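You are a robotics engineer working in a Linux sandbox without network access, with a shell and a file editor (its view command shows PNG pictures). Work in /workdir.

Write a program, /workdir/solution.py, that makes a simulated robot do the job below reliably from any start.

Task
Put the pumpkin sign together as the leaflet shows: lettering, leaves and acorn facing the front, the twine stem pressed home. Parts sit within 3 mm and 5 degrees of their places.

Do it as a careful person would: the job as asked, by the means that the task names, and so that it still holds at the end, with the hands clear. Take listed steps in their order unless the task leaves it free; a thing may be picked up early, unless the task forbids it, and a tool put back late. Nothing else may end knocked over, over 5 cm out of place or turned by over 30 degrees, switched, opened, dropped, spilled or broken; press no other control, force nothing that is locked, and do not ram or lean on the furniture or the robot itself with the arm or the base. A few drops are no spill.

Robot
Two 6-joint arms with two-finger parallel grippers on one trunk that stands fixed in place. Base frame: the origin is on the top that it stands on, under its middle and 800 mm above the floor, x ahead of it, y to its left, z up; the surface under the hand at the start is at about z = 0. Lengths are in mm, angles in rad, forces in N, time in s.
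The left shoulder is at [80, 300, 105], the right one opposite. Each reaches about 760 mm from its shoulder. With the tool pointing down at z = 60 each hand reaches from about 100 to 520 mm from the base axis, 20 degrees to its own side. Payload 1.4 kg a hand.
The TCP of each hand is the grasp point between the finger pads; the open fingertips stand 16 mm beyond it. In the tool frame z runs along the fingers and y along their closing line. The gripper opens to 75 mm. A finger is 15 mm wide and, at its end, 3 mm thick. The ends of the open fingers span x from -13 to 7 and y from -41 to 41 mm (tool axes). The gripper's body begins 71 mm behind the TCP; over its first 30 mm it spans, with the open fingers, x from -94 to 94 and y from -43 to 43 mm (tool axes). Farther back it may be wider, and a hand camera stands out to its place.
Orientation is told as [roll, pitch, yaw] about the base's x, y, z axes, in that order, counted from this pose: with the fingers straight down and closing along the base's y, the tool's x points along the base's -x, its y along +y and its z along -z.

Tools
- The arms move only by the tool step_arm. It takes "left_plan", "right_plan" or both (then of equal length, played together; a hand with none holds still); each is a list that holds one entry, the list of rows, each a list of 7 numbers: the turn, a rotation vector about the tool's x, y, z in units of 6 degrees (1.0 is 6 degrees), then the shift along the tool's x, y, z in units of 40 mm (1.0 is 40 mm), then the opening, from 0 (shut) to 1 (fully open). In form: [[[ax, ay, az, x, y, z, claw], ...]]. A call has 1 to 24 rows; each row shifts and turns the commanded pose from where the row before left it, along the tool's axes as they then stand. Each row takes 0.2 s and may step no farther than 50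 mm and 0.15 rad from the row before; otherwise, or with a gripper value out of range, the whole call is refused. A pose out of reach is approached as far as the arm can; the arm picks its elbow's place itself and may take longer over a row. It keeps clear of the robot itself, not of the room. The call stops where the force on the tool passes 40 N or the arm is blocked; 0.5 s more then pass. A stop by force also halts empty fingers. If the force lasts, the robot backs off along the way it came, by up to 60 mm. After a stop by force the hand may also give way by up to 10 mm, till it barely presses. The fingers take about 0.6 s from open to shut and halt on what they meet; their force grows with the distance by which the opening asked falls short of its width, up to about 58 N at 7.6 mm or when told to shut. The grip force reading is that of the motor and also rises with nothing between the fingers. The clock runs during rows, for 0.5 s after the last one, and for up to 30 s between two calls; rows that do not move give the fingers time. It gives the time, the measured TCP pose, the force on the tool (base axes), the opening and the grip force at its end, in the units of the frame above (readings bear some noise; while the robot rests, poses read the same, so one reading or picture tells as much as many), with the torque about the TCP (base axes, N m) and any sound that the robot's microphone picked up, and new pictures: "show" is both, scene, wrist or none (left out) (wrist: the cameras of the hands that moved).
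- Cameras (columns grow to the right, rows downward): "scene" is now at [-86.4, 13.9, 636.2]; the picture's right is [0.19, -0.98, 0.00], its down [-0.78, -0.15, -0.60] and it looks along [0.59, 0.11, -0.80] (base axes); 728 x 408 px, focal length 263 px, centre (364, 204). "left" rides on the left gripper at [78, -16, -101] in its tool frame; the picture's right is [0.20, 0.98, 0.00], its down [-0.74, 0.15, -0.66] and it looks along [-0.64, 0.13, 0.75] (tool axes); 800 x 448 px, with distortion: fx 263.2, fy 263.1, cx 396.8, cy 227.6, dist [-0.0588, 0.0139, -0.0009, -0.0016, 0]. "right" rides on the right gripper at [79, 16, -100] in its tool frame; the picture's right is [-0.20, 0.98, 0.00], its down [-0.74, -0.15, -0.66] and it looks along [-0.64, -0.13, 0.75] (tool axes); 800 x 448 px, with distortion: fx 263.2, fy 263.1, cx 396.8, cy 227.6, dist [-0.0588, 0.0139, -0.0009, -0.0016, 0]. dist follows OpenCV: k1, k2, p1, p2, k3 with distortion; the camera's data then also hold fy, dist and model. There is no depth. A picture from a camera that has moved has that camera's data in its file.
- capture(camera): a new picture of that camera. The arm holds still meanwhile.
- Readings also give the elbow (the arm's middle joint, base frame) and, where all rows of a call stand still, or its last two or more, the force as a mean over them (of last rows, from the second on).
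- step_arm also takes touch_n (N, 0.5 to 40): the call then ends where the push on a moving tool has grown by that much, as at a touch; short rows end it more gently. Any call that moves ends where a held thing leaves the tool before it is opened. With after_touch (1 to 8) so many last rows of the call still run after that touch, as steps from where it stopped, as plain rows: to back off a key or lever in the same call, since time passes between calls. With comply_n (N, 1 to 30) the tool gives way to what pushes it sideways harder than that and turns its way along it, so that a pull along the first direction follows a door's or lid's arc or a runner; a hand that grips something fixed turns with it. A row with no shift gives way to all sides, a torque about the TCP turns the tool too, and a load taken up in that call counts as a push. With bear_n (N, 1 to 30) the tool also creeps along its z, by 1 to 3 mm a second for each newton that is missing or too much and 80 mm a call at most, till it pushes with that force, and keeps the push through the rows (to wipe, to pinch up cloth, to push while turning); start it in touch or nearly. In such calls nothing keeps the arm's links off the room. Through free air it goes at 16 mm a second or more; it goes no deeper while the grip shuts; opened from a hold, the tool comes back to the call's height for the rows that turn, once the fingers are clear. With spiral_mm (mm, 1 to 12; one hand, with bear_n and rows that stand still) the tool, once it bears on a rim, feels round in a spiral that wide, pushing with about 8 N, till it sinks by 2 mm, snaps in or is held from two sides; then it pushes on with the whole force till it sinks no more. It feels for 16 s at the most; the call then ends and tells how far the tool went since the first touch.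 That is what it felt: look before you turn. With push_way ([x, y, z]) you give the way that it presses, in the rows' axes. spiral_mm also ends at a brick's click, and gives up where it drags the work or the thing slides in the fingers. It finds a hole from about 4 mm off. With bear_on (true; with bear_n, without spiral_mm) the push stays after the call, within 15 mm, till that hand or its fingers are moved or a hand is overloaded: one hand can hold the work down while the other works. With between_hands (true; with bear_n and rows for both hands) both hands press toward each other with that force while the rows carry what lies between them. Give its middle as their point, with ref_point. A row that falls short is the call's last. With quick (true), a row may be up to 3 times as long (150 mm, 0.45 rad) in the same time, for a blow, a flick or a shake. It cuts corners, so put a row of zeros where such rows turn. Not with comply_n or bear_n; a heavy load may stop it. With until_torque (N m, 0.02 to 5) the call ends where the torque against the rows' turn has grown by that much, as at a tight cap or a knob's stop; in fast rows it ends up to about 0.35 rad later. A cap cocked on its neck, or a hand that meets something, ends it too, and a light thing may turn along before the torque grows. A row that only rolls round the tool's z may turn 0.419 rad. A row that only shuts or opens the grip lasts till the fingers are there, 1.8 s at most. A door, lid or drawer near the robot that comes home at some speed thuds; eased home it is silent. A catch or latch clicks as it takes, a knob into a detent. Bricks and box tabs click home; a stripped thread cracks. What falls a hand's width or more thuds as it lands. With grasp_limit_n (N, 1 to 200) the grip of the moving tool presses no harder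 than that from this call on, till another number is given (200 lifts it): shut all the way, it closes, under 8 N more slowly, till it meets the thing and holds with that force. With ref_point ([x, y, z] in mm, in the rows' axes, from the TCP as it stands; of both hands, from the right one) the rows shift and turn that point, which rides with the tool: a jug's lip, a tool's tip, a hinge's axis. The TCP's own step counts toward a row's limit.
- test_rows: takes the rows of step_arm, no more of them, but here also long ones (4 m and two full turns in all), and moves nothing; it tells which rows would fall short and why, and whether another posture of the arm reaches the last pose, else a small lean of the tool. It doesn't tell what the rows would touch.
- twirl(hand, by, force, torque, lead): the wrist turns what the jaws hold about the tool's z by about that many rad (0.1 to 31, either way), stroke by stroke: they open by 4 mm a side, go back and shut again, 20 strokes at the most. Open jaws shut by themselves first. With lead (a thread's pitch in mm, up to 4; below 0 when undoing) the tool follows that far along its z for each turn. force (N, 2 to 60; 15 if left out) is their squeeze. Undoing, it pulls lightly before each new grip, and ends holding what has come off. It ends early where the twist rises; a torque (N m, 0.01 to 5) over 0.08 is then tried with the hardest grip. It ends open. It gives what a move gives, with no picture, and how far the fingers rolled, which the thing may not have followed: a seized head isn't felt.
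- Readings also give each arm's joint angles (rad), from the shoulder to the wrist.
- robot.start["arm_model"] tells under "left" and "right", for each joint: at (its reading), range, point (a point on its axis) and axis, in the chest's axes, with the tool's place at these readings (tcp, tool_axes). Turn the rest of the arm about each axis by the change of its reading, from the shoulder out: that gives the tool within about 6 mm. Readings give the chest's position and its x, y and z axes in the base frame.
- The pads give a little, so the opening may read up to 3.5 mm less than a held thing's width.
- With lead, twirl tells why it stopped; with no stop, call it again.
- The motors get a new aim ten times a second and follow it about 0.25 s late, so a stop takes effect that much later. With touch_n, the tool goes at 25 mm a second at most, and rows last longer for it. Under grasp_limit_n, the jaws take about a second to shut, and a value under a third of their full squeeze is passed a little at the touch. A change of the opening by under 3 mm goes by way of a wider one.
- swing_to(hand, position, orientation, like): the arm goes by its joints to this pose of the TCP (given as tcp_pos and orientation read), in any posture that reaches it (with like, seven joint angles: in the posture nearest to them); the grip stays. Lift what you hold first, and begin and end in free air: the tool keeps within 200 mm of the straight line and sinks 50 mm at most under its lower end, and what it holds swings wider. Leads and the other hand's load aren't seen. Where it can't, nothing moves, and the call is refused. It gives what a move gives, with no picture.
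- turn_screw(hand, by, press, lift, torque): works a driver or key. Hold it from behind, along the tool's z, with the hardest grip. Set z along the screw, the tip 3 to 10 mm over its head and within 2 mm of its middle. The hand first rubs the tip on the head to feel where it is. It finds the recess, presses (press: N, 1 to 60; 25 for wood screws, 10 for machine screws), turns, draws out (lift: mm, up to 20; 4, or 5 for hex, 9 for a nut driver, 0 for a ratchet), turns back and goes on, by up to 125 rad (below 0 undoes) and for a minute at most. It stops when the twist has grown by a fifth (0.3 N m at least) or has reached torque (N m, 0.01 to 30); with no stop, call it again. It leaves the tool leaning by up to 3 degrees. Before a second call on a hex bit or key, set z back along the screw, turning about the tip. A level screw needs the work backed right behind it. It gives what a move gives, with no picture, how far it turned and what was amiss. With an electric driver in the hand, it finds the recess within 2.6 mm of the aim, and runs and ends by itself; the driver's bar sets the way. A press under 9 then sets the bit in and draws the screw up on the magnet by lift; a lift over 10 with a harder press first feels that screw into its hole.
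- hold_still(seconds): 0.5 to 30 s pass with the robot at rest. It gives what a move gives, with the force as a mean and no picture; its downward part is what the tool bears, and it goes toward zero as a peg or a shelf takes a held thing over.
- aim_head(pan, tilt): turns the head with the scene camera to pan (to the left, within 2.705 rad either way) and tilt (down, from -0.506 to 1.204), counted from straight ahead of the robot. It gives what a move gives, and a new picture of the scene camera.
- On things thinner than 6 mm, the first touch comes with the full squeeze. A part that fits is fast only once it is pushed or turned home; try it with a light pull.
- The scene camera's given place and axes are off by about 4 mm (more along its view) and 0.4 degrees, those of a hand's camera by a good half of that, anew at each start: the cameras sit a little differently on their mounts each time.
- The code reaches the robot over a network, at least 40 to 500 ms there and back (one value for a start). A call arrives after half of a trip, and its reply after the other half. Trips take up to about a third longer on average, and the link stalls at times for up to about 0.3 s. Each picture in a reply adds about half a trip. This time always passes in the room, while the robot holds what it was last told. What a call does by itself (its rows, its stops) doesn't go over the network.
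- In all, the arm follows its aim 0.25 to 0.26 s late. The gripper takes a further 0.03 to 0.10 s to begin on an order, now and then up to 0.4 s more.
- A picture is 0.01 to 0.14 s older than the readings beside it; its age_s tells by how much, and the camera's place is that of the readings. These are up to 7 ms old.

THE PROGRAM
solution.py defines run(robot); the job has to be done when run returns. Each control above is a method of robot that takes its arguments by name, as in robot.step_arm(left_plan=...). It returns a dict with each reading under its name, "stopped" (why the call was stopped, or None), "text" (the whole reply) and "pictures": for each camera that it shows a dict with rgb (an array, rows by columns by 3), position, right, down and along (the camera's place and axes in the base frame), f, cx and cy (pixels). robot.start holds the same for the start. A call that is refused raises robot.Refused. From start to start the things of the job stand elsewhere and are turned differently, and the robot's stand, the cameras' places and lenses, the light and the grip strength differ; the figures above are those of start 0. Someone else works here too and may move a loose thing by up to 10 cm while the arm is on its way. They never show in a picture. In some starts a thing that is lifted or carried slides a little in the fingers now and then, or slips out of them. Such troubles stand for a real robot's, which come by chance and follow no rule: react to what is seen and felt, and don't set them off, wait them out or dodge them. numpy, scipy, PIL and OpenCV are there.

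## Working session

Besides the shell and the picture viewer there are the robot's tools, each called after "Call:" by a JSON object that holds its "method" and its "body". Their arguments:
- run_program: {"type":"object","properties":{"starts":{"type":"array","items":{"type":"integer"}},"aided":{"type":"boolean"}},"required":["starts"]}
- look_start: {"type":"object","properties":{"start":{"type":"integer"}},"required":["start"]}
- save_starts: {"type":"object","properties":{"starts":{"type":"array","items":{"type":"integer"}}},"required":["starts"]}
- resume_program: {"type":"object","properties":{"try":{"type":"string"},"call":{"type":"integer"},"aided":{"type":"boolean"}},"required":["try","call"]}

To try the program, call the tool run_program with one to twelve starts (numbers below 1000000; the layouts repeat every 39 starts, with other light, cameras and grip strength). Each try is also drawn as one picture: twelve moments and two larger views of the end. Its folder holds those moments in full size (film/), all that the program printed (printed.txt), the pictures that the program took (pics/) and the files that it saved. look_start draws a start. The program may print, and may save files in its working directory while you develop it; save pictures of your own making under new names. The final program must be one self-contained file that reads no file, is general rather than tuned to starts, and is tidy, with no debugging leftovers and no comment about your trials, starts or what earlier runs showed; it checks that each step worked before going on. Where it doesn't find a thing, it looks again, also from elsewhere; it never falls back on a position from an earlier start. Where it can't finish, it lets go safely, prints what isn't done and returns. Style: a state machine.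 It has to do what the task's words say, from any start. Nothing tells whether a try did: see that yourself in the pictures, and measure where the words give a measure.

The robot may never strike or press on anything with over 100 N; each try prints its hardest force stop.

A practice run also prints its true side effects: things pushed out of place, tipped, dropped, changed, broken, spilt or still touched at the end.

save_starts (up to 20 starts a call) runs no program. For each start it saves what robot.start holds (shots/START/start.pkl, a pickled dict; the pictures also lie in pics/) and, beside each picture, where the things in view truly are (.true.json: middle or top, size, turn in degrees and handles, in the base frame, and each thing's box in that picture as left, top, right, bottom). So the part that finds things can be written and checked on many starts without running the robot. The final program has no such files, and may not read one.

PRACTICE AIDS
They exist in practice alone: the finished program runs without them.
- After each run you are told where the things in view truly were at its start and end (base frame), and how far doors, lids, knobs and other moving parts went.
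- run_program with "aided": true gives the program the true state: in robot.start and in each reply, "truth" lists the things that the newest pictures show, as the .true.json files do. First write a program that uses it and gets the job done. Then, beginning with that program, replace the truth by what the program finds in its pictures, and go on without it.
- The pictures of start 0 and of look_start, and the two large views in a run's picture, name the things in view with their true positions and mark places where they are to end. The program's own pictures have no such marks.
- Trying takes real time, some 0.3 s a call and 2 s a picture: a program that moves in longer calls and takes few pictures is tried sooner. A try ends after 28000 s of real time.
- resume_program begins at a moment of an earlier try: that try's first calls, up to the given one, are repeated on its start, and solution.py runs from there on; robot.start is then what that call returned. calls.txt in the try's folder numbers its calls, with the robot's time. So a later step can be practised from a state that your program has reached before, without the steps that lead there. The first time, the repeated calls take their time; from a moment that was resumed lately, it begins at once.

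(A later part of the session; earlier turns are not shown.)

```bash
cd /workdir && cat src/50*.py
```

```text
# ---------------------------------------------------------------- seeing

CONTRAST = np.array([[0.577, 0.577, 0.577], [1.4, -1.4, 0], [0.8, 0.8, -1.6]], np.float32)

# Redness and blueness against the table's, how far they may stray, and the range of brightness.
TINTS = {GREY: (-0.28, 0.235, 0.055, -0.9, 0.75), TAN: (-0.17, 0.015, 0.05, -1.0, 1.3),
         BROWN: (-0.03, 0.04, 0.05, -1.3, -0.15), TWINE: (-0.085, -0.105, 0.045, -0.8, 0.7),
         BLUE: (-0.61, 0.56, 0.15, -1.9, 0.5), CREAM: (-0.28, 0.185, 0.045, -0.3, 1.6),
         PAPER: (-0.295, 0.26, 0.05, 0.4, 1.6)}


class Camera(Body):
    """A camera on an arm, or on the head."""

    def __init__(self, belief, name, picture, arm=None):
        axes = Rotation.from_matrix(np.c_[picture["right"], picture["down"], picture["along"]])
        T = frame(axes.as_matrix(), picture["position"])
        if arm:
            super().__init__(belief, arm, inv(arm.reading) @ T, sigmas(2.2, 0.003))
        else:
            super().__init__(belief, None, T, sigmas(4, 0.007))
        self.name, self.wood, self.woods = name, np.array([0.45, -0.35, 4.3]), []
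        self.focal = np.array([picture["f"], picture.get("fy", picture["f"])])
        self.centre = np.array([picture["cx"], picture["cy"]])
        self.size = np.array(picture["rgb"].shape[1::-1])
        self.distortion = picture.get("dist", (0, 0, 0, 0, 0))

    def project(self, points):
        """Pixels of points in the camera's frame."""
        k1, k2, p1, p2, k3 = self.distortion
        depth = np.maximum(points[..., 2], 1)
        x, y = np.clip(points[..., 0] / depth, -4, 4), np.clip(points[..., 1] / depth, -4, 4)
        r = x * x + y * y
        scale = 1 + r * (k1 + r * (k2 + r * k3)) + 2 * p1 * y + 2 * p2 * x
        return np.stack([x * scale + p2 * r, y * scale + p1 * r], -1) * self.focal + self.centre

    def shows(self, points, border=6):
        pixels = self.project(points)
        return (points[..., 2] > 25) & np.all((pixels > border) & (pixels < self.size - border), -1)

    def note_wood(self, shades):
        """Keeps the table's colour up to date; all other colours are judged against it."""
        x, y = grid(np.arange(100, 600, 6), np.arange(-650, 650, 6))
        points = carry(inv(self.pose()), np.c_[x, y, 0 * x])
        pixels = self.project(points[self.shows(points)]).astype(int)
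        found = shades[pixels[:, 1], pixels[:, 0]]
        self.woods.append(found[(found[:, 0] - found[:, 1] > 0.5) & (found[:, 0] > 0.25) & (found[:, 2] > 3.4)])
        if sum(map(len, self.woods)) > 50:
            self.wood = np.median(np.concatenate(self.woods), 0)


def shades_of(rgb):
    """Redness, blueness and brightness, on a log scale."""
    red, green, blue = np.moveaxis(np.log(rgb + 2), -1, 0)
    return np.stack([red - green, blue - green, green], -1)


def blurred(image, sigma):
    return cv2.GaussianBlur(image, (0, 0), sigma)


def sample(image, pixels):
    pixels = pixels.astype(np.float32)
    return cv2.remap(image, pixels[..., 0], pixels[..., 1], cv2.INTER_LINEAR)


class Sighting(NamedTuple):
    """A fitted pose; support is the share of its edges that the picture shows where they belong."""
    pose: np.ndarray
    information: np.ndarray
    pull: np.ndarray
    support: float
    rating: float
    length: float
    share: float

    def quality(self):
        return self.support + self.rating / self.length

    def plausible(self):
        return self.support > 0.62 or (self.support > 0.5 and self.quality() > 0.7)

    def convincing(self):
        return self.share > 0.4 and self.support > 0.65 and self.quality() > 0.88


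NOT_IN_SIGHT = Sighting(np.eye(4), np.zeros((6, 6)), np.zeros(6), 0.0, 0.0, 1.0, 0.0)


class Marks:
    """Points on a mesh's visible edges, with their outward normals in the picture."""

    def __init__(self, view, mesh, T, spacing):
        camera = view.camera
        places, ways, faces, outline = mesh.edges(inv(T)[:3, 3], spacing / camera.focal[0])
        points, corners = carry(T, places), carry(T, mesh.corners)
        own = ~hidden(points, corners)
        keep = own & camera.shows(points)
        keep[keep] = ~view.blocked(points[keep])
        self.share = keep.sum() / max(own.sum(), 1)
        places, ways, faces, outline, points = (a[keep] for a in (places, ways, faces, outline, points))
        pixels = camera.project(points)
        normals = unit(camera.project(carry(T, places + 0.1 * ways)) - pixels)[:, ::-1] * (1, -1)
        inward = camera.project(corners[faces].mean(1)) - pixels
        normals *= np.where(np.sum(normals * inward, 1) > 0, -1, 1)[:, None]
        beside = points + np.c_[normals, 0 * faces] * points[:, 2:] * 1.5 / camera.focal[0]
        free = outline & ~hidden(beside * 3, corners)
        keep = free | ~np.isin(mesh.materials[faces], (CREAM, BLUE, DARK))
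        self.places, self.normals, self.free = places[keep], normals[keep], free[keep]
        self.materials, self.spacing = mesh.materials[faces][keep], spacing

    def slopes(self, camera, T):
        """How far each point moves along its normal, in pixels, for a step of the pose."""
        steps = np.diag([0.01] * 3 + [1e-4] * 3)
        moved = camera.project(carry(T @ nudge(steps), self.places)) - camera.project(carry(T, self.places))
        return np.sum(moved * self.normals, -1).T / steps.diagonal()


class View:
    """A picture, valid until the robot moves. Poses are in the camera's frame."""

    def __init__(self, camera, picture, room):
        rgb = picture["rgb"].astype(np.float32)
        self.camera, self.room, self.random = camera, room, room.random
        self.image = blurred(rgb, 0.6) @ CONTRAST.T
        shades = shades_of(blurred(rgb, 0.8))
        camera.note_wood(shades)
        red, blue, bright = np.moveaxis(shades - camera.wood.astype(np.float32), -1, 0)
        tints = np.zeros((DARK + 1,) + red.shape, np.float32)
        for material, (redness, blueness, stray, dimmest, brightest) in TINTS.items():
            beyond = np.maximum(np.maximum(dimmest - bright, bright - brightest), 0) / 0.25
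            tints[material] = np.exp(-(((red - redness) ** 2 + (blue - blueness) ** 2) / stray ** 2 + beyond ** 2) / 2)
        self.tints, self.levels = tints, {}
        self.meshes, self.balls = [], np.zeros((0, 4))
        self.seen, self.missed = {}, set()

    def level(self, blur):
        """Edge directions (as doubled angles) and colour classes at one degree of blur."""
        if blur not in self.levels:
            image = blurred(self.image, blur * 0.8)
            slope = (cv2.Sobel(image, -1, 1, 0) + 1j * cv2.Sobel(image, -1, 0, 1)) * (0.5 + blur) / 8
            faint = 3 + 0.035 * image[..., 0]
            edges = np.sum(slope ** 2, -1) / (np.sum(np.abs(slope) ** 2, -1) + faint ** 2)
            edges[[0, -1]] = edges[:, [0, -1]] = 0
            self.levels[blur] = edges, np.array([blurred(tint, blur * 0.7) for tint in self.tints])
        return self.levels[blur]

    def attend(self, subject):
        """Notes what may stand in front of the subject: the other things and the arms."""
        back, balls = inv(self.camera.pose()), []
        self.meshes = [(thing.shape, back @ thing.pose()) for thing in self.room.things.values()
                       if thing.known and thing is not subject]
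        for arm in self.room.arms:
            T = back @ arm.pose()
            self.meshes.append((PALM, T))
            if arm is not subject:
                self.meshes += [(FINGERS[side], T @ shift(y=side * arm.width / 2)) for side in FINGERS]
            centres, radii = arm.balls(arm.joints(), arm.width)
            big = radii > 22
            balls.append(np.c_[carry(back, centres[big]), radii[big]])
        balls = np.concatenate(balls)
        self.balls = balls[np.linalg.norm(balls[:, :3], axis=1) > balls[:, 3] + 5]

    def blocked(self, points):
        ranges, rays = np.linalg.norm(points, axis=1), unit(points)
        along = rays @ self.balls[:, :3].T
        near = np.sum(self.balls[:, :3] ** 2, 1) - along ** 2 < self.balls[:, 3] ** 2
        covered = (near & (along > 0) & (along < ranges[:, None])).any(1)
        for mesh, T in self.meshes:
            middle = carry(T, mesh.middle)
            reach = np.clip(rays @ middle, 0, ranges)
            near = ~covered & (np.linalg.norm(rays * reach[:, None] - middle, axis=1) < mesh.radius)
            if near.any():
                covered[near] = hidden(points[near], carry(T, mesh.corners))
        return covered

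    def rate(self, marks, poses, blur):
        """How well the picture bears out the marks at each pose, as a length of edge in pixels."""
        edges, tints = self.level(blur)
        pixels = self.camera.project(carry(poses, marks.places)) + 0.5

        def cells(offset):
            columns, rows = np.moveaxis((pixels + offset * marks.normals).astype(int), -1, 0)
            return np.clip(rows, 0, edges.shape[0] - 1), np.clip(columns, 0, edges.shape[1] - 1)

        edge = np.maximum((edges[cells(0)] * (marks.normals @ (1, -1j)) ** 2).real, 0)
        inside, outside = (tints[(marks.materials, *cells(side * (blur + 1)))] for side in (-1, 1))
        coloured = marks.free & (marks.materials < BROWN)
        worth = np.where(coloured, edge * (0.3 + 0.4 * inside) + 0.7 * inside - 0.5 * outside - 0.35, 0.7 * edge - 0.3)
        return worth.sum(-1) * marks.spacing

    def search(self, mesh, T, cov, count=300, blurs=(4, 4, 4, 2, 2, 1)):
        """The best pose near T that a shrinking cloud of guesses finds, and its rating."""
        marks = Marks(self, mesh, T, max(2.0, 0.07 * self.camera.focal[0] * mesh.radius / np.linalg.norm(T[:3, 3])))
        if len(marks.places) < 8:
            return T, -math.inf
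        slopes, prior = marks.slopes(self.camera, T), np.linalg.inv(cov)
        grip, best = slopes.T @ slopes / len(slopes), np.zeros((1, 6))
        for turn, blur in enumerate(blurs):
            spread = np.linalg.inv(prior + grip / (0.55 * blur) ** 2) if turn else cov * 1.5
            steps = self.random.normal(size=(count * (1 if turn else 3), 6)) @ np.linalg.cholesky(spread).T
            steps = np.r_[best, steps + best[self.random.integers(len(best), size=len(steps))]]
            rating = self.rate(marks, T @ nudge(steps), blur)
            rating -= np.sum(steps @ prior * steps, 1) * 0.003 * len(slopes) * marks.spacing
            best = steps[np.argsort(-rating)[:count // 25 + 1]]
        return T @ nudge(best[0]), rating.max()

    def offsets(self, marks, T, reach):
        """For each mark, how far along its normal the likeliest edge lies, and how clear that is."""
        steps = np.arange(-reach - 1, reach + 1.01, 0.5)
        line = self.camera.project(carry(T, marks.places))[:, None] + steps[:, None] * marks.normals[:, None]
        aside = marks.normals[:, None, ::-1] * (1, -1)
        profile = sum(sample(self.image, line + k * aside) for k in (-1, 0, 1)) / 3
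        slope = np.linalg.norm(profile[:, 2:] - profile[:, :-2], axis=2)
        before, peak, after, steps = slope[:, :-2], slope[:, 1:-1], slope[:, 2:], steps[2:-2]
        clear = peak / (2.5 + 0.02 * profile[:, 2:-2, 0])
        score = np.where((peak >= after) & (peak > before), np.sqrt(clear), 0) * np.exp(-(steps / reach) ** 2)
        for material in set(marks.materials[marks.free]) & set(TINTS):
            some = marks.free & (marks.materials == material)
            inside, outside = (sample(self.tints[material], line[some, 2:-2] + side * marks.normals[some, None])
                               for side in (-2, 2))
            score[some] *= 1 + 0.7 * (inside - outside)
        pick = np.arange(len(score)), score.argmax(1)
        bend = np.minimum(before[pick] - 2 * peak[pick] + after[pick], -1e-6)
        offsets = steps[pick[1]] + np.clip(0.25 * (before[pick] - after[pick]) / bend, -0.25, 0.25)
        return offsets, np.clip((clear[pick] - 0.7) / 1.5, 0, 1) * (score[pick] > 0)

    def fit(self, mesh, guess, T, cov, reaches=(4, 3, 3, 2, 2)):
        """Pulls the mesh from guess onto the picture's edges, held back by the prior (T, cov)."""
        prior = np.linalg.inv(cov)
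        for reach in reaches:
            marks = Marks(self, mesh, guess, 2.0 if mesh.radius * 4 < np.linalg.norm(guess[:3, 3]) else 3.0)
            if len(marks.places) < 12:
                return NOT_IN_SIGHT
            offsets, clear = self.offsets(marks, guess, reach)
            slopes = np.c_[marks.slopes(self.camera, guess), marks.free]
            behind, step = step_between(guess, T), np.zeros(7)
            for _ in range(3):
                misses = offsets - slopes @ step
                weights = clear / (1 + (misses / (0.3 * reach)) ** 2) * marks.spacing / 2.5
                information = (slopes.T * weights) @ slopes + np.diag([0] * 6 + [12])
                pull = (slopes.T * weights) @ offsets
                step = np.linalg.solve(information + block_diag(prior, 0), pull + np.r_[prior @ behind, 0])
            guess = guess @ nudge(step[:6])
        swell = information[:6, 6] / information[6, 6]
        information, pull = information[:6, :6] - np.outer(swell, information[6, :6]), pull[:6] - swell * pull[6]
        support = np.mean((np.abs(offsets - slopes @ step) < 0.9) * np.minimum(2 * clear, 1))
        return Sighting(guess, information, pull - information @ step[:6], support,
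                        float(self.rate(marks, guess, 1)), len(marks.places) * marks.spacing, marks.share)

    def sight(self, body, mesh, play=0.0, guess=None):
        """Fits the mesh near where the body is expected."""
        T, H = body.seen_from(self.camera)
        cov = body.belief.spread(H) + sigmas(0.1, 0.001) + play
        return self.fit(mesh, self.search(mesh, T, cov)[0] if guess is None else guess, T, cov)

    def learn(self, body, sighting):
        T, H = body.seen_from(self.camera)
        flaws = sigmas(3, 0.015) if body.name == "leaflet" else sigmas(0.12, 0.002)
        soften = np.linalg.inv(np.eye(6) + sighting.information @ flaws)
        pull = sighting.pull + sighting.information @ step_between(T, sighting.pose)
        body.belief.learn(H, soften @ sighting.information, soften @ pull)
        self.seen[body] = sighting
        self.missed.discard(body)

    def check_fingers(self):
        """Learns from the empty fingers how the camera sits on its hand."""
        arm = self.camera.parent
        self.attend(arm)
        sighting = self.sight(arm, finger_pair(arm.width))
        if sighting.plausible():
            self.learn(arm, sighting)

    def follow(self, thing, rival):
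        """Learns from a thing that is where it was, or has shifted within its play. Tells whether it is missed.

        A shift must fit better than staying put, and better than the quality rival.
        """
        self.attend(thing)
        marks = Marks(self, thing.shape, thing.seen_from(self.camera)[0], 4)
        if marks.share < 0.2 or len(marks.places) < 18:
            return False
        still, shifted = self.sight(thing, thing.shape), self.sight(thing, thing.shape, thing.play)
        better = shifted.rating > still.rating + 0.05 * still.length + 8 or not still.plausible()
        if better and shifted.convincing() and shifted.quality() > rival:
            thing.loosen(thing.play)
            self.learn(thing, shifted)
        elif still.plausible():
            self.learn(thing, still)
        elif marks.share > 0.5 and rival < 0.88:
            self.missed.add(thing)
        return thing in self.missed

    def regain(self, thing, rival):
        """Looks for a held thing that has slid or swung round between the pads."""
        arm, shape = thing.parent, thing.shape
        tool = arm.seen_from(self.camera)[0]
        cov = thing.belief.spread(thing.seen_from(self.camera)[1]) + 3 * thing.play
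        swings = tool @ shift(z=8) @ turned(1, np.arange(-6, 7) / 4) @ shift(z=-8) @ thing.local
        swings = sorted(swings, key=lambda T: -self.search(shape, T, cov, 100, (4, 4))[1])[:3]
        best = max((self.fit(shape, self.search(shape, T, cov)[0], T, cov) for T in swings), key=lambda each: each.rating)
        log("   regain", thing.name, best.support, best.quality(), best.share, step_between(thing.local, inv(tool) @ best.pose))
        if best.convincing() and best.quality() > max(rival, self.sight(thing, shape).quality() + 0.25):
            thing.restart(inv(tool) @ best.pose, 3 * thing.play, arm)
            self.learn(thing, best)

    def spots(self, thing, count):
        """Points on the rays where the thing's colour gathers, the likeliest first."""
        habit, cell = HABITS[thing.name], 4
        x, y = np.meshgrid(np.arange(40, 720, cell), np.arange(-700, 700, cell), indexing="ij")
        places = np.stack([x, y, 0 * x + max(habit.anchor[2], 25)], -1)
        points = carry(inv(self.camera.pose()), places)
        tint = sample(self.level(1)[1][habit.material], self.camera.project(points)) * self.camera.shows(points, 1)
        self.attend(thing)
        tint[tint > 0.1] *= ~self.blocked(points[tint > 0.1])
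        response = blurred(tint, 0.3 * habit.size / cell) - blurred(tint, 0.9 * habit.size / cell)
        window = np.ones((int(0.3 * habit.size / cell) * 2 + 1,) * 2)
        peaks = (response == cv2.dilate(response, window)) & (response > 0.04)
        peaks[peaks] = ((box_gaps(places[peaks], *self.room.bounds()) > -20)
                        & (self.room.from_leaflet(thing, places[peaks]) > 28 * (habit.material == CREAM)))
        return places[peaks][np.argsort(-response[peaks])[:count]]

    def guesses(self, thing, spots, finalists=14):
        """Tries the thing at the spots in all its stances. Gives (sighting, pose, covariance), best first."""
        habit, here = HABITS[thing.name], self.camera.pose()
        self.attend(thing)
        doubt, eye, seeds = thing.belief.spread(self.camera.sway()), here[:3, 3], []
        for spot, level, T in itertools.product(spots, self.room.levels(thing), habit.stances):
            anchor = carry(T, habit.anchor)
            place = eye + (spot - eye) * (anchor[2] + level - eye[2]) / (spot[2] - eye[2])
            T = frame(p=place - anchor) @ T
            if not self.room.bears(thing, T, level):
                continue
            own, common = habit.looseness(T, 0.15 * habit.size, 0.2), adjoint(inv(T) @ here)
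            cov = own + common @ doubt @ common.T
            seeds.append((self.search(habit.mesh, inv(here) @ T, cov, 40, (4,))[1], T, own, cov))
        found = []
        for _, T, own, cov in sorted(seeds, key=lambda seed: -seed[0])[:finalists]:
            start = inv(here) @ T
            sighting = self.fit(habit.mesh, self.search(habit.mesh, start, cov)[0], start, cov)
            dots = carry(here @ sighting.pose, thing.shape.dots)
            if sighting is not NOT_IN_SIGHT and self.room.from_leaflet(thing, dots).min() > -3:
                found.append((sighting, T, own))
        return sorted(found, key=lambda guess: -guess[0].rating)

    def discover(self, thing, spots):
        """Looks for the thing at the spots, whichever way it lies. Tells whether it is there."""
        habit = HABITS[thing.name]
        for sighting, stance, cov in self.guesses(thing, spots)[:1]:
            log("   discover", thing.name, sighting.support, sighting.rating / sighting.length, sighting.share, carry(self.camera.pose() @ sighting.pose, habit.anchor), (self.camera.pose() @ sighting.pose)[2, :3])
            if sighting.convincing():
                thing.restart(nearest_stance(stance, self.camera.pose() @ sighting.pose, habit.anchor), cov)
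                thing.known, thing.play = True, habit.looseness(thing.pose(), 6, 0.12)
                again = self.sight(thing, habit.mesh, guess=sighting.pose)
                self.learn(thing, again if again.plausible() else sighting)
                return True
        return False


def nearest_stance(stance, T, anchor):
    """The stance, slid and turned on the table to where T is."""
    turn = T[:3, :3] @ stance[:3, :3].T
    stance = turned(2, math.atan2(turn[1, 0] - turn[0, 1], turn[0, 0] + turn[1, 1])) @ stance
    return frame(p=(carry(T, anchor) - carry(stance, anchor)) * (1, 1, 0)) @ stance
```

```bash
cd /workdir && cat src/60*.py src/70*.py
```

```text
# ---------------------------------------------------------------- the arms

FULL_OPENING = 75.0


class Trouble(Exception):
    """A step did not work; the state machine takes stock and tries again."""


class Arm(Body):
    """One arm. Poses and joint angles are true ones, except the readings and the aim."""

    # How far the joints may be from their readings (rad): for good, and changing with the posture.
    OFFSETS, STANCE = np.array([0.005, 0.007, 0.007, 0.045, 0.03, 0.045]), 0.002
    # How far the motors give way under a torque, and how far the joints do unknown to the motors (rad per N mm).
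    GIVE, FLEX = 1e-3 / np.array([80, 80, 80, 10, 10, 10]), 1e-6 * np.array([0, 1, 1, 8, 13, 0])

    def __init__(self, robot, belief, name):
        start = robot.start
        self.robot, self.name, self.side = robot, name, 1 if name == "left" else -1
        self.nominal, self.kinematics = (Kinematics(start["arm_model"][name], start["chest position"]) for _ in range(2))
        self.offsets, self.stance, self.lead, self.droop = np.zeros((4, 6))
        self.friction = np.array([5, 8, 9, 7, 8, 6]) / 1000
        super().__init__(belief, None, None, np.diag(self.OFFSETS ** 2))
        self.stance_slot = belief.reserve(np.eye(6) * self.STANCE ** 2, self.correct_stance)
        self.mount_slot = belief.reserve(sigmas(15, 0.005), self.correct_mount)
        self.correct_mount(np.array([0, 0, 0, 0, -0.012, 0]))
        self.angles, self.load, self.grasp, self.bound_for = None, None, None, ()
        self.effort, self.heard, self.stirred, self.adrift = (np.zeros(3), 0.0), "", True, False
        self.read(start)
        self.aim, self.opening = self.reading, min(self.width, FULL_OPENING)
        self.assume(self.reading, sigmas(4, 1))

    def correct(self, step):
        self.offsets = self.offsets + step
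        self.kinematics.low = self.nominal.low + np.maximum(self.offsets, 0)
        self.kinematics.high = self.nominal.high + np.minimum(self.offsets, 0)

    def correct_stance(self, step):
        self.stance = self.stance + step

    def correct_mount(self, step):
        self.kinematics.base = self.kinematics.base + step[:3]
        self.kinematics.tilt = rot(step[3:]) @ self.kinematics.tilt

    def errors(self, q):
        """How far the joints are from their readings in posture(s) q."""
        torques = self.nominal.torques(q, HAND_MIDDLE, HAND_WEIGHT)
        if self.load:
            torques += self.nominal.torques(q, self.effort[0], max(self.effort[1], 0))
        return self.offsets + self.stance - self.FLEX * torques

    def joints(self):
        return self.angles + self.errors(self.angles)

    def pose(self):
        return self.kinematics.forward(self.joints())

    def sway(self):
        rows, q = self.belief.rows, self.joints()
        mount = adjoint(inv(self.kinematics.forward(q)) @ frame(p=self.kinematics.base)) @ rows(self.mount_slot)
        return mount + self.kinematics.jacobian(q) @ (rows(self.slot) + rows(self.stance_slot))

    def read(self, reply):
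        """Takes in a reply; the part of the joints' errors that depends on the posture fades."""
        R = Rotation.from_euler("xyz", reply[self.name + "_orientation"]).as_matrix()
        self.reading = frame(R @ FINGERS_DOWN, reply[self.name + "_tcp_pos"])
        self.width, self.posture = reply[self.name + "_width"], reply[self.name + "_joint angles"]
        self.force = np.array(reply[self.name + "_wrist_force"])
        self.heard += str(reply.get("heard") or "")
        angles = self.nominal.inverse(self.reading)
        if self.angles is not None:
            kept = math.exp(-np.abs(angles - self.angles).max() / 0.3)
            self.shake(kept, self.STANCE * math.sqrt(1 - kept ** 2))
        self.angles = angles

    def shake(self, kept, sigma):
        self.stance = self.stance * kept
        self.belief.redefine(self.stance_slot, kept * self.belief.rows(self.stance_slot), np.eye(6) * sigma ** 2)

    def aim_for(self, q):
        """The command for posture(s) q; the soft joints are led so as to exert the effort."""
        q = q - self.errors(q) + self.lead + self.GIVE * self.nominal.torques(q, *self.effort)
        return self.nominal.forward(self.nominal.within_range(q))

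    def exert(self, point, lift):
        """From now on a point of the tool pulls upwards with that force, or pushes if it is negative."""
        self.shake(1, 0.0004 * abs(lift - self.effort[1]))
        self.effort = point, lift

    def bear(self):
        """From now on it exerts no more and no less than the weight of what it holds."""
        part = self.load
        self.exert(*((carry(part.local, part.shape.middle), WEIGHTS[part.name]) if part else (np.zeros(3), 0.0)))

    def anchor(self):
        """Names the commanded pose outright, since a stop leaves it unknown."""
        aim = self.aim_for(self.joints())
        orientation = Rotation.from_matrix(aim[:3, :3] @ FINGERS_DOWN).as_euler("xyz")
        with contextlib.suppress(self.robot.Refused):
            self.read(self.robot.swing_to(hand=self.name, position=aim[:3, 3].tolist(),
                                          orientation=orientation.tolist(), like=list(self.posture)))
            self.aim, self.adrift = aim, False

    def drive(self, aims, pace=1.0):
        """Takes the commanded pose through the aims. Raises Trouble unless the calls run to their end."""
        if self.adrift:
            self.anchor()
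        rows, self.stirred = [], True
        for aim in aims:
            step = step_between(self.aim, aim)
            count = int(max(np.linalg.norm(step[:3]) / 45, np.linalg.norm(step[3:]) / 0.14) / pace) + 1
            for pose in blend(self.aim, aim, count):
                step = step_between(self.aim, pose)
                rows.append(np.r_[step[3:] / math.radians(6), step[:3] / 40, self.opening / FULL_OPENING].tolist())
                self.aim = pose
        for first in range(0, len(rows), 24):
            try:
                reply = self.robot.step_arm(**{self.name + "_plan": [rows[first:first + 24]]})
                stop = reply["stopped"] or ("out of reach" if "out of reach" in reply["text"] else None)
            except self.robot.Refused as refusal:
                reply, stop = self.robot.hold_still(seconds=0.5), refusal
            self.read(reply)
            if stop:
                self.aim = self.reading
                raise Trouble(f"the {self.name} arm was stopped: {stop}")
            self.check_load()

    def holds(self, grasp):
        return max(grasp.width - 6, 0.8) < self.width < grasp.width + 6

    def check_load(self):
        if self.load and not self.holds(self.grasp):
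            raise Trouble(f"the {self.load.name} has slipped from the {self.name} hand")

    def follow(self, path):
        """Goes through free air along a row of postures."""
        aims = []
        for a, b in zip(path, path[1:]):
            self.lead = self.droop + self.friction * np.clip((b - a) / 0.05, -0.7, 0.7)
            aims += list(self.aim_for(np.linspace(a, b, int(np.abs(b - a).max() / 0.07) + 2)[1:]))
        self.drive(aims, 0.7 if self.load else 1.0)

    def slide(self, T, urge=0.0, pace=0.3):
        """Goes straight to the pose T, each joint led by as much as its friction holds it back."""
        goal = self.kinematics.inverse(T)
        self.lead = self.droop + self.friction * np.clip((goal - self.joints()) / 0.003, -1, 1) + urge
        self.drive([self.aim_for(goal)], pace)

    def settle(self, T, point=(0, 0, 0), within=1.0, slack=0.0, tries=6):
        """Repeats a slide through free air until a point of the tool is where T has it.

        It may end too high by slack. The slides tell how far each joint droops and sticks.
        """
        goal, urge = self.kinematics.inverse(T), np.zeros(6)
        for attempt in range(tries):
            before = self.joints()
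            self.slide(T, urge)
            error, moved = goal - self.joints(), self.joints() - before
            way = np.sign(moved) * (np.abs(moved) > 0.004) * (moved * (goal - before) > 0)
            news = np.clip(self.lead + error - self.droop - way * self.friction, -0.01, 0.01) * np.abs(way)
            self.droop = self.droop + 0.25 * news
            self.friction = np.clip(self.friction + 0.15 * way * news, 0.002, 0.02)
            urge = np.where(error * (goal - before) > 0, np.clip(urge + 0.6 * error, -0.03, 0.03), 0)
            miss = carry(self.pose(), point) - carry(T, point)
            if attempt and np.linalg.norm(miss) > 10:
                raise Trouble(f"something is in the way of the {self.name} hand")
            miss[2] -= np.clip(miss[2], 0, slack)
            if np.linalg.norm(miss) < within and np.linalg.norm(step_between(self.pose(), T)[3:]) < 0.015 * within + 0.008:
                break
        log("      settle", attempt + 1, within, carry(self.pose(), point) - carry(T, point))

    def way_up(self):
        """Postures that lift the hand straight out of whatever is around it."""
        T, path = self.pose(), [self.joints()]
        out = unit((T[:3, 3] - self.kinematics.base) * (1, 1, 0))
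        leans = rot(np.outer(np.arange(0, 1.2, 0.05), np.cross(out, Z)))
        for share in np.linspace(0.2, 1, 5):
            q = self.kinematics.inverse(frame(leans @ T[:3, :3], T[:3, 3] + 190 * share * Z - 30 * share ** 2 * out))
            path += list(q[self.kinematics.slack(q) > 0.1][:1])
        return path

    def grip(self, opening):
        """Opens or shuts the fingers and waits for them."""
        if opening != self.opening:
            self.opening = opening
            self.drive([self.aim] * (2 if opening else 4))

    def balls(self, q, opening):
        """The centres and radii of balls that cover the arm in posture(s) q, from the base to the fingers."""
        T, places, axes = self.kinematics.chain(q)
        base, shoulder, elbow, wrist, knuckle = (places[..., k, :] for k in range(5))
        crook = elbow + 55 * unit(np.cross(wrist - elbow, axes[..., 2, :]))
        links = [(base - 60 * Z, 52), (shoulder, 56)]
        links += [(shoulder + (elbow - shoulder) * share, 44) for share in (0.25, 0.5, 0.75)]
        links += [(elbow, 58)] + [(crook + (wrist - crook) * share, 42) for share in (0.05, 0.3, 0.55, 0.8, 1)]
        links += [((wrist + knuckle) / 2, 42), (knuckle, 44), (knuckle - 60 * axes[..., 4, :], 50)]
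        hand = self.hand_balls(opening)
        centres = np.concatenate([np.stack([place for place, _ in links], -2), carry(T, hand[:, :3])], -2)
        return centres, np.r_[[radius for _, radius in links], hand[:, 3]]

    def hand_balls(self, opening, with_wrist=False):
        finger = FINGER_BALLS + (0, opening / 2, 0, 0)
        wrist = np.r_[-self.kinematics.hand, 50].reshape(1, 4)[:with_wrist]
        return np.r_[wrist, [(87, -18 * self.side, -108, 24)], HAND_BALLS, finger, finger * (1, -1, 1, 1)]


# ---------------------------------------------------------------- keeping clear

ROOMY = 22.0
STOWED = np.array([0.6, -0.55, 1.45, 1.3, 0, 0])
NEVER = -math.inf


def best_first(merits, least=NEVER):
    return [k for k in np.argsort(-merits) if merits[k] > least]


def ranked(merits, least=NEVER):
    """The (row, column) of the merits above least, the best first."""
    return [divmod(k, merits.shape[1]) for k in best_first(merits.ravel(), least)]


def box_gaps(points, frames, halves):
    """Signed distance of each point from the nearest box."""
    back = inv(frames).astype(np.float32)
    flat = points.reshape(-1, 3).astype(np.float32)
    beyond = np.abs(back[:, :3, :3] @ flat.T + back[:, :3, 3:]) - halves[:, :, None].astype(np.float32)
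    gaps = np.sqrt(np.square(np.maximum(beyond, 0)).sum(1)) + np.minimum(beyond.max(1), 0)
    return gaps.min(0).reshape(points.shape[:-1])


def ball_gaps(points, centres, radii):
    """Distance of each point from the nearest ball."""
    squares = (np.square(points).sum(-1)[..., None] + np.square(centres).sum(-1)[..., None, :]
               - 2 * points @ np.swapaxes(centres, -1, -2))
    return (np.sqrt(np.maximum(squares, 0)) - radii).min(-1)


def shyness(radii):
    """The further room that the robot keeps between its upper arms and forearms and the other arm."""
    return 20.0 * (np.arange(len(radii)) < 10)


class Room:
    """The obstacles around the arms, and ways between them."""

    def __init__(self, arms, things, random):
        self.arms, self.things, self.random = arms, things, random

    def other(self, arm):
        return self.arms[self.arms[0] is arm]

    def bounds(self):
        """Frames and half sizes of the boxes that hem the work place in."""
        leaflet, rest = self.things["leaflet"], self.things["rest"]
        back = leaflet.pose()[0, 3] + 225 if leaflet.known else 640
        left = carry(rest.pose(), REST.points)[:, 1].max() + 25 if rest.known else 2000
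        low, high = np.array([
            [(-160, -45, 0), (35, 45, 800)],                        # the head's post
            [(back, -2000, 0), (2000, 2000, 2000)],                 # glassware, wall and shelves
            [(170, left, 0), (back, 3000, 115)],                    # the crates beyond the rest
            [(200, left + 70, 0), (back, 3000, 155)],
            [(back - 290, left + 90, 0), (back, 3000, 300)],
        ], float).transpose(1, 0, 2)
        return frame(p=(low + high) / 2), (high - low) / 2

    def boxes(self, ignore=(), placed=None):
        """The same for all obstacles, and for wherever a dropped board may be; placed gives things other poses."""
        poses = {thing: thing.pose() for thing in self.things.values() if thing.known} | (placed or {})
        frames, halves = ([each] for each in self.bounds())
        for thing, T in poses.items():
            if thing not in ignore:
                frames.append(T @ thing.shape.boxes)
                halves.append(thing.shape.halves)
        board = self.things["board"]
        if board.dropped_at is not None and board not in ignore:
            frames.append(frame(p=[board.dropped_at * (1, 1, 0)]))
            halves.append([(190, 190, 180)])
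        return np.concatenate(frames), np.concatenate(halves)

    def levels(self, thing):
        """The heights of the surfaces that a thing may lie on."""
        return (0.0, TRAY_TOP, FOOT_TOP) if thing.name in TRIMMINGS else (0.0,)

    def from_leaflet(self, thing, points):
        """How far points of a trimming are from the leaflet, whose paper and pictures look like one."""
        leaflet = self.things["leaflet"]
        if thing.name in TRIMMINGS and leaflet.known:
            return box_gaps(points, leaflet.pose() @ LEAFLET.boxes, LEAFLET.halves)
        return np.full(len(points), math.inf)

    def bears(self, thing, T, level):
        """Whether there is a surface at that height under the thing at T."""
        place = carry(T, HABITS[thing.name].anchor)
        for slab in (self.things[name] for name in ("tray", "rest", "foot") if thing.name in TRIMMINGS):
            beyond = np.max(np.abs(carry(inv(slab.pose()), place)[:2]) - slab.shape.points.max(0)[:2])
            if slab.known and beyond < (15 if level else -25):
                return abs(slab.shape.points[:, 2].max() - level) < 3
        return level == 0 and T[2, 3] >= 0

    def gaps(self, arm, q, opening=None, placed=None, alone=False):
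        """The distance of each of the arm's balls from anything, in posture(s) q.

        What it holds counts as part of it. With alone, neither that nor the other arm counts.
        """
        centres, radii = arm.balls(q, arm.width if opening is None else opening)
        other = self.other(arm)
        if arm.load and not alone:
            dots = carry(arm.kinematics.forward(q) @ arm.load.local, arm.load.shape.dots)
            centres, radii = np.concatenate([centres, dots], -2), np.r_[radii, np.ones(dots.shape[-2])]
        ignore = {arm.load, other.load if alone else None} - set(placed or ())
        gaps = np.minimum(box_gaps(centres, *self.boxes(ignore, placed)), centres[..., 2])
        if not alone:
            for posture in other.joints(), *other.bound_for:
                theirs, sizes = other.balls(posture, other.width)
                gaps = np.minimum(gaps, ball_gaps(centres, theirs, sizes + shyness(sizes)) - shyness(radii))
        own = ball_gaps(centres[..., 11:, :], centres[..., :5, :], radii[:5] + 12)
        gaps[..., 11:] = np.minimum(gaps[..., 11:], own)
        return (gaps - radii)[..., 2:]

    def elbow_room(self, dots, ignore):
        """How far each set of points on the table is from the things and from the arms' bases."""
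        bases = np.array([arm.kinematics.base * (1, 1, 0) for arm in self.arms])
        return np.minimum(box_gaps(dots, *self.boxes(ignore)), ball_gaps(dots, bases, 75)).min(-1)

    def parkings(self, part, stances, site):
        """Poses in which a part lies on the open table, clear of the things and of the site."""
        right, left = self.things["tray"].middle()[1] - 90, min(self.things["rest"].middle()[1] + 60, 420)
        places = self.random.uniform((135, right, 0, -math.pi), (440, left, 0, math.pi), (3000, 4))
        stances = np.array([nearest_stance(T, np.eye(4), part.shape.middle) for T in stances])
        poses = upright(*places.T) @ self.random.choice(stances, len(places))
        dots = carry(poses, part.shape.dots)
        gaps = np.minimum(self.elbow_room(dots, (part,)), box_gaps(dots, site @ FOOT.boxes, FOOT.halves).min(1) - 15)
        return poses[np.argsort(-np.minimum(gaps, 40), kind="stable")[:np.sum(gaps > 20)]]

    def gap(self, arm, q):
        return self.gaps(arm, q).min(-1)

    def vias(self, arm, ends, count=400):
        """Postures between the two ends, or drawn back from them; those on the shortest way first."""
        share, spread = self.random.uniform(0, 1, (count, 1)).round(1), self.random.uniform(0.05, 0.6, (count, 1))
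        vias = ends[0] + share * (ends[1] - ends[0]) + (0, -0.25, -0.1, 0, 0, 0) + spread * self.random.normal(size=(count, 6))
        backs, ups = grid((0, 30, 70), (0, 25, 60, 110))
        poses = upright(0, 0, ups, 0 * ups) @ arm.kinematics.forward(ends)[:, None] @ upright(0, 0, -backs, 0 * backs)
        vias = np.r_[vias, arm.kinematics.inverse(poses).reshape(-1, 6), [STOWED * (arm.side, 1, 1, 1, 1, 1)]]
        vias = vias[arm.kinematics.slack(vias) > 0.06]
        return vias[np.argsort(np.linalg.norm(vias[:, None] - ends, axis=2).sum(1))]

    def route(self, arm, goal, berths=(ROOMY, 15, 9)):
        """A row of postures from the present one to goal, or None.

        It keeps the widest of the berths that it can; trees of free moves grow from both ends until they meet.
        """
        ends = np.array([arm.joints(), goal])
        leeway = self.gap(arm, ends) - 1.5

        def free(a, b):
            q = np.linspace(a, b, int(np.abs(b - a).max() / 0.04) + 3)[1:-1]
            need = np.minimum((leeway + 45 * np.abs(q[:, None] - ends).max(-1)).min(1), berth)
            return all(np.all(self.gap(arm, q[k::step]) > need[k::step]) for k, step in ((0, 5), (0, 1)))

        def branch(tree, via):
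            near = sorted(tree[1:], key=lambda path: np.abs(path[-1] - via).max())[:2]
            return next((path + [via] for path in tree[:1] + near if free(path[-1], via)), None)

        def shortened(path):
            for k in range(len(path) - 2, 0, -1):
                if free(path[k - 1], path[k + 1]):
                    del path[k]
            return path

        for berth in berths if arm.kinematics.slack(goal) > -0.02 and leeway[1] > -4 else ():
            if free(*ends):
                return list(ends)
            trees, vias = ([[ends[0]]], [[goal]]), self.vias(arm, ends)
            for via in vias[self.gap(arm, vias) > berth]:
                branches = [branch(tree, via) for tree in trees]
                if all(branches):
                    return shortened(branches[0] + branches[1][-2::-1])
                for tree, path in zip(trees, branches):
                    tree += [path] * bool(path)
        return None

    def travel(self, arm, goal):
        path = self.route(arm, goal)
        if not path:
            raise Trouble(f"the {arm.name} arm finds no free way")
        arm.follow(path)

    def vantages(self, camera, target, distance, side, about=(), floor=0, count=5000):
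        """Postures that show target from about that distance and that side, the best first.

        The things in about may stand in the line of sight; the hand stays above floor.
        """
        arm, random = camera.parent, self.random
        ways = unit(unit(side) + random.normal(size=(count, 3)) * random.uniform(0.05, 0.7, (count, 1)))
        spans = distance * random.uniform(0.85, 1.6, count)
        aside = random.uniform(-0.8, 0.8, count)
        rays = unit(np.c_[aside, 0.35 * np.abs(aside) - random.uniform(0.42, 0.55, count), np.ones(count)])
        across = unit(np.cross(ways, random.normal(size=(count, 3))))
        level = unit(np.cross(rays, Y))
        R = (np.stack([-ways, across, np.cross(-ways, across)], -1)
             @ np.stack([rays, level, np.cross(rays, level)], -2))
        eyes = target + ways * spans[:, None]
        q = arm.kinematics.inverse(frame(R, eyes) @ inv(camera.local))
        cost = angle_between(ways, side) + 1.5 * np.log(spans / distance) + 0.1 * np.abs(q - arm.joints()).sum(1)
        order = np.argsort(cost)
        order = order[arm.kinematics.slack(q[order]) > 0.12][:600]
        other = self.other(arm)
        sight = target + (eyes[order] - target)[:, None] * np.linspace(0.15, 1, 16)[:, None]
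        clear = np.minimum(box_gaps(sight, *self.boxes(about)),
                           ball_gaps(sight, *other.balls(other.joints(), other.width))).min(1) > 8
        centres, radii = arm.balls(q[order], arm.width)
        clear &= (centres[..., 2] - radii)[:, 6:].min(1) > floor + ROOMY
        gaps = self.gap(arm, q[order])
        merits = np.minimum(gaps - ROOMY - 6, 0) / 15 - cost[order]
        return q[order[best_first(np.where(clear & (gaps > 14), merits, NEVER))]]
```

```bash
cd /workdir && cat src/75*.py; cat dev/ed.py dev/replay.py
```

```text
# ---------------------------------------------------------------- ways to hold things

APPROACH = 45.0
HANDOVER = 0.7


class Grasp(NamedTuple):
    """The tool's pose on a part, what speaks against it, the part's width there and the opening."""
    pose: np.ndarray
    cost: float
    width: float
    opening: float


def grasps(points, closing, along, beyond, costs, width, opening):
    """Grasps with the fingertips that far beyond the points, each with the hand both ways round."""
    points, closing, along = np.broadcast_arrays(points, closing, along)
    return [Grasp(T @ shift(-1, 0, beyond - 16), cost, width, opening) for way in (closing, -closing)
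            for T, cost in zip(frame(np.stack([np.cross(way, along), way, along], -1), points), costs)]


def downward(tilt):
    """Directions in the plane of the sign: straight down, leant towards +x by tilt."""
    return np.c_[np.sin(tilt), 0 * tilt, -np.cos(tilt)]


def foot_grasps():
    """One finger in the slot, the other outside."""
    wall, tilt = grid((-24.3, 24.3), np.linspace(-0.6, 0.6, 7))
    return grasps(np.c_[0 * wall, wall, 0 * wall + 22], Y, downward(tilt), 7, np.abs(tilt), 29.5, 42)


def board_grasps():
    x, z, tilt = grid(np.arange(-60, 61, 15), (95, 110, 122, 134), np.linspace(-1.5, 1.5, 21))
    return grasps(np.c_[x, 0 * x, z], Y, downward(tilt), 14, (x / 100) ** 2, 18, 54)


def round_grasps(height, tilts, beyond, width, opening, cost=0.0):
    """Grasps across a round part, from all sides."""
    turn, tilt = grid(np.arange(24) * math.pi / 12, tilts)
    R = spin(2, turn)
    along = (R @ downward(tilt)[..., None])[..., 0]
    costs = cost + 0.4 * np.abs(tilt - np.median(tilts))
    return grasps(height * Z, R[..., 1], along, beyond, costs, width, opening)


def leaf_grasps(side):
    """The leaves pinched flat."""
    bearing, lean = grid((0.15, 0.4, 0.65, 0.9), np.linspace(-1.2, 1.2, 13))
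    costs = 0.4 * lean ** 2 + 0.5 * np.abs(bearing - 0.4)
    return grasps(14 * Z - 39 * downward(-side * bearing), Y, downward(-side * (bearing + lean)), 5, costs, 5, 26)


# The grasps by which a part can be put in its place, and others that only serve to pick it up.
HOLDS = {"foot": foot_grasps(), "board": board_grasps(), "stem": round_grasps(27, np.linspace(0.2, 2, 10), 6.5, 20, 36),
         "acorn spray": leaf_grasps(-1), "leaf spray": leaf_grasps(1)}
BY_COLLAR = [grasp for height in (6.5, 2.5, -0.5) for grasp in
             round_grasps(height, np.linspace(0.8, 2.4, 9), 5, 15, 27, 0.4 - 0.06 * height)]
BY_PEG = round_grasps(-10, np.linspace(0.8, 2.8, 9), 3, 6, 18, 0.8)
BY_ENDS = [grasp for height in (8, 20, 38) for grasp in round_grasps(height, np.linspace(0.6, 2.7, 8), 5, 21, 33, 0.3)]
SNATCHES = {"foot": [], "board": [], "stem": BY_ENDS + BY_PEG,
            "acorn spray": BY_COLLAR + BY_PEG, "leaf spray": BY_COLLAR + BY_PEG}
RISE = {"foot": 15.0, "board": 27.0, "stem": 27.0, "acorn spray": 27.0, "leaf spray": 27.0}


class Planner:
    """Chooses hands and grasps for taking a part to one of its equally good goal poses.

    The scene gives the poses that other things will have by then.
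    """

    def __init__(self, room, part, goals, scene=()):
        self.room, self.part, self.goals, self.scene = room, part, goals, dict(scene)
        self.holds, self.options = HOLDS[part.name], HOLDS[part.name] + SNATCHES[part.name]
        self.placeable = {arm: self.placing(arm, self.holds).max(0) for arm in room.arms}
        self.passable = {}

    def merits(self, arm, T, options):
        """How good each grasp is on the part at T, from the approach to the lift; 3 at best."""
        tools, merits = T @ np.array([grasp.pose for grasp in options]), np.full(len(options), NEVER)
        q = arm.kinematics.inverse(np.array([tools, tools @ shift(z=-APPROACH / 2), tools @ shift(z=-APPROACH),
                                             shift(z=RISE[self.part.name]) @ tools]))
        slack = np.min(arm.kinematics.slack(q) + np.c_[[0, 0.03, 0.06, 0.02]], 0)
        far = np.maximum(np.linalg.norm((tools[:, :3, 3] - arm.kinematics.base)[:, :2], axis=1) - 470, 0) / 200
        openings = np.array([grasp.opening for grasp in options])
        for opening in set(openings[slack > 0.06]):
            able = (slack > 0.06) & (openings == opening)
            gaps = self.room.gaps(arm, q[:3, able], opening, self.scene | {self.part: T}, alone=True).min(0)
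            fingers, body = gaps[:, -2 * len(FINGER_BALLS):].min(1), gaps[:, :-2 * len(FINGER_BALLS)].min(1)
            merit = np.minimum(fingers / 3.5, 1) + np.minimum(body / 15, 1) + np.minimum(slack[able] / 0.25, 1)
            merits[able] = np.where((fingers > 0) & (body > 0), merit - far[able], NEVER)
        return merits

    def placing(self, arm, options):
        """The merit of each grasp at each goal."""
        return np.array([self.merits(arm, T, options) for T in self.goals])

    def picking(self, T):
        """The merit of each option on the part at T, one row for each arm; less for those like one that flopped."""
        merits = np.array([self.merits(arm, T, self.options) for arm in self.room.arms])
        merits[[arm.load not in (None, self.part) for arm in self.room.arms]] = NEVER
        tools = T @ np.array([grasp.pose for grasp in self.options])
        for arm, tool in self.part.flops:
            alike = np.linalg.norm((tools - tool)[:, :3] / (0.6, 0.6, 0.6, 40), axis=(1, 2)) < 1
            merits[self.room.arms.index(arm)] -= 0.5 * alike
        return merits - [grasp.cost for grasp in self.options]

    def best_pick(self, T, least=0.0):
        """The best (merit, arm, grasp) that leads from T to a goal, at once or by a handover, or None."""
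        arms, merits, best = self.room.arms, self.picking(T), None
        direct = merits[:, :len(self.holds)] + [self.placeable[arm] for arm in arms] - 3
        if direct.max() > least:
            hand, k = ranked(direct)[0]
            best, least = (direct.max(), arms[hand], self.holds[k]), direct.max()
        for hand, k in ranked(merits)[:300]:
            if merits[hand, k] - HANDOVER < least + 0.15 * bool(best) or self.part.name == "foot":
                break
            if (hand, k) not in self.passable:
                self.passable[hand, k] = next(self.meetings(arms[hand], self.options[k]), [NEVER])[0]
            merit = merits[hand, k] + self.passable[hand, k] - 3 - HANDOVER
            if merit > least:
                best, least = (merit, arms[hand], self.options[k]), merit
        return best

    def detour(self, places, beat):
        """The best (arm, grasp, place) for moving the part first, as things stand now, or None.

        The pick from the place must have more merit than beat.
        """
        arms, best, least, T = self.room.arms, None, NEVER, self.part.pose()
        mover = Planner(self.room, self.part, [T])
        merits = mover.picking(T)
        handy = np.zeros(len(places), bool)
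        for hand, k in ranked(merits, 0.6)[:8]:
            kinematics = arms[hand].kinematics
            handy |= kinematics.slack(kinematics.inverse(places @ self.options[k].pose)) > 0.12
        for tried, place in enumerate(places[handy][:70]):
            both = np.minimum(merits, mover.picking(place))
            onward = self.best_pick(place, beat) if both.max() > 0.6 else None
            if onward and both.max() + onward[0] > least:
                hand, k = ranked(both)[0]
                best, least = (arms[hand], self.options[k], place), both.max() + onward[0]
            if least > merits.max() + 2.5 - 0.03 * tried:
                break
        return best

    def meetings(self, giver, held, least=0.9):
        """Handovers from the grasp held, as (merit, the taker's grasp, the part's pose), the best first."""
        taker = self.room.other(giver)
        merits = self.placeable[taker] - [grasp.cost for grasp in self.holds]
        able = np.nonzero(merits > least)[0]
        if not len(able):
            return
        tools = np.array([self.holds[k].pose for k in able])
        theirs, mine = giver.hand_balls(held.opening, True), taker.hand_balls(self.holds[0].opening, True)
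        centres = carry(np.array([tools, tools @ shift(z=-APPROACH / 2)]), mine[:, :3])
        apart = (ball_gaps(centres, carry(held.pose, theirs[:, :3]), theirs[:, 3]) - mine[:, 3]).min((0, 2))
        merits = merits[able] + np.minimum(apart / 12, 1) - 1
        for k in best_first(np.where((apart > 3) & (merits > least), merits, NEVER))[:4]:
            for T in self.venues(giver, held, self.holds[able[k]])[:3]:
                yield merits[k], self.holds[able[k]], T

    def venues(self, giver, held, grasp, count=3000):
        """Poses of the part in free air that suit both hands' grasps, the best first."""
        taker, random = self.room.other(giver), self.room.random
        places = random.uniform((200, -130, 130), (400, 130, 420), (count, 3))
        poses = frame(Rotation.random(count, random).as_matrix(), places) @ frame(p=-held.pose[:3, 3])
        for rounds_left in (1, 0):
            ways = [arm.kinematics.inverse(np.array([poses @ tool, poses @ tool @ shift(z=-APPROACH)]))
                    for arm, tool in ((giver, held.pose), (taker, grasp.pose))]
            slack = np.minimum(giver.kinematics.slack(ways[0]), taker.kinematics.slack(ways[1])).min(0)
            best = np.argsort(-slack)[:150]
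            if rounds_left:
                poses = np.repeat(poses[best], 8, 0) @ nudge(random.normal(size=(1200, 6)) * ([15] * 3 + [0.2] * 3))
        poses, slack, ways = poses[best], slack[best], [q[:, best] for q in ways]
        if slack[0] < 0.15:
            return []
        whole = carry(poses, self.part.shape.dots)
        (mine, radii), (theirs, sizes) = giver.balls(ways[0][0], 40), taker.balls(ways[1][0], 40)
        gaps = [self.room.gaps(arm, q, 40, alone=True).min((0, 2)) for arm, q in zip((giver, taker), ways)]
        gaps += [np.minimum(box_gaps(whole, *self.room.boxes((self.part,))), whole[..., 2]).min(1),
                 (ball_gaps(mine[:, :14], theirs, sizes) - radii[:14]).min(1)]
        gap = np.min(gaps, 0)
        merits = np.minimum(slack, 0.5) + np.minimum(gap / 150, 0.3) - poses[:, 2, 3] / 2000
        return poses[best_first(np.where((slack > 0.15) & (gap > ROOMY), merits, NEVER))]
def sub(f,a,b,n=1):
    import glob
    f=glob.glob('/workdir/src/%s*'%f)[0] if f[0].isdigit() else f
    s=open(f).read(); assert s.count(a)>=1,(f,a); assert n==0 or s.count(a)==1,('many',f,a); open(f,'w').write(s.replace(a,b))
exec(open('/workdir/dev/common.py').read())
import re
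def log(*a): os.environ.get("V") and print(*a)
def checkpoint(*a): pass
class Fake:
    Refused=Exception
    def __init__(s,start): s.start=start
_C={}
def looks(run):
    d=glob.glob('/workdir/runs/%s*'%run); assert len(d)==1,d
    if d[0] not in _C:
        _C.clear(); s,L,c=pickle.load(open(d[0]+'/looks.pkl','rb'))
        if s is None: s=pickle.load(open(sorted(glob.glob('/workdir/runs/*_start%s/looks.pkl'%re.search(r'start(\d+)',d[0])[1]),key=lambda f:(pickle.load(open(f,'rb'))[0] is None,f))[0],'rb'))[0]
        _C[d[0]]=s,L,c
    return _C[d[0]]
def restore(run,n,state=None):
    start,L,calls=looks(run); s=L[n]; job=Job(Fake(start)); B=job.eyes.belief
    pic=dict(s['pic'],rgb=cv2.imdecode(s['jpg'],1)); st=L[state] if state is not None else s
    while len(B.cov)<len(s['cov']): job.eyes.head=Camera(B,'scene',pic if s['cam']=='scene' else start['pictures']['scene'])
    B.cov=s['cov'].astype(float); B.cov+=np.eye(len(B.cov))*1e-9
    for a,(an,of,sn,w) in zip(job.arms,s['arms']): a.angles,a.offsets,a.stance,a.width=an,of,sn,w
    for a,(b,t,e) in zip(job.arms,s.get('mounts',())): a.kinematics.base,a.kinematics.tilt,a.effort=b,t,e
    by={a.name:a for a in job.arms}|job.things
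    for k,(kn,p,loc,play) in st['things'].items():
        t=job.things[k]; t.known,t.parent,t.local,t.play=kn,by.get(p),loc,play
        if isinstance(t.parent,Arm): t.parent.load=t
    cam=job.eyes.head if s['cam']=='scene' else job.eyes.hands[by[s['cam']]]
    cam.local=s['camlocal']; view=View(cam,pic,job.room); cam.wood=s['wood']; cam.note_wood=lambda x:None; view=View(cam,pic,job.room)
    return job,view,pic['rgb']
import io,zlib
def ck(run,call):
    f=glob.glob('/workdir/runs/%s*/ck%d_*.bin'%(run,call))[0]
    u=pickle.Unpickler(io.BytesIO(zlib.decompress(open(f,'rb').read()))); u.persistent_load=lambda k:None if k=='robot' else globals()[k]
    return u.load()[0]
```

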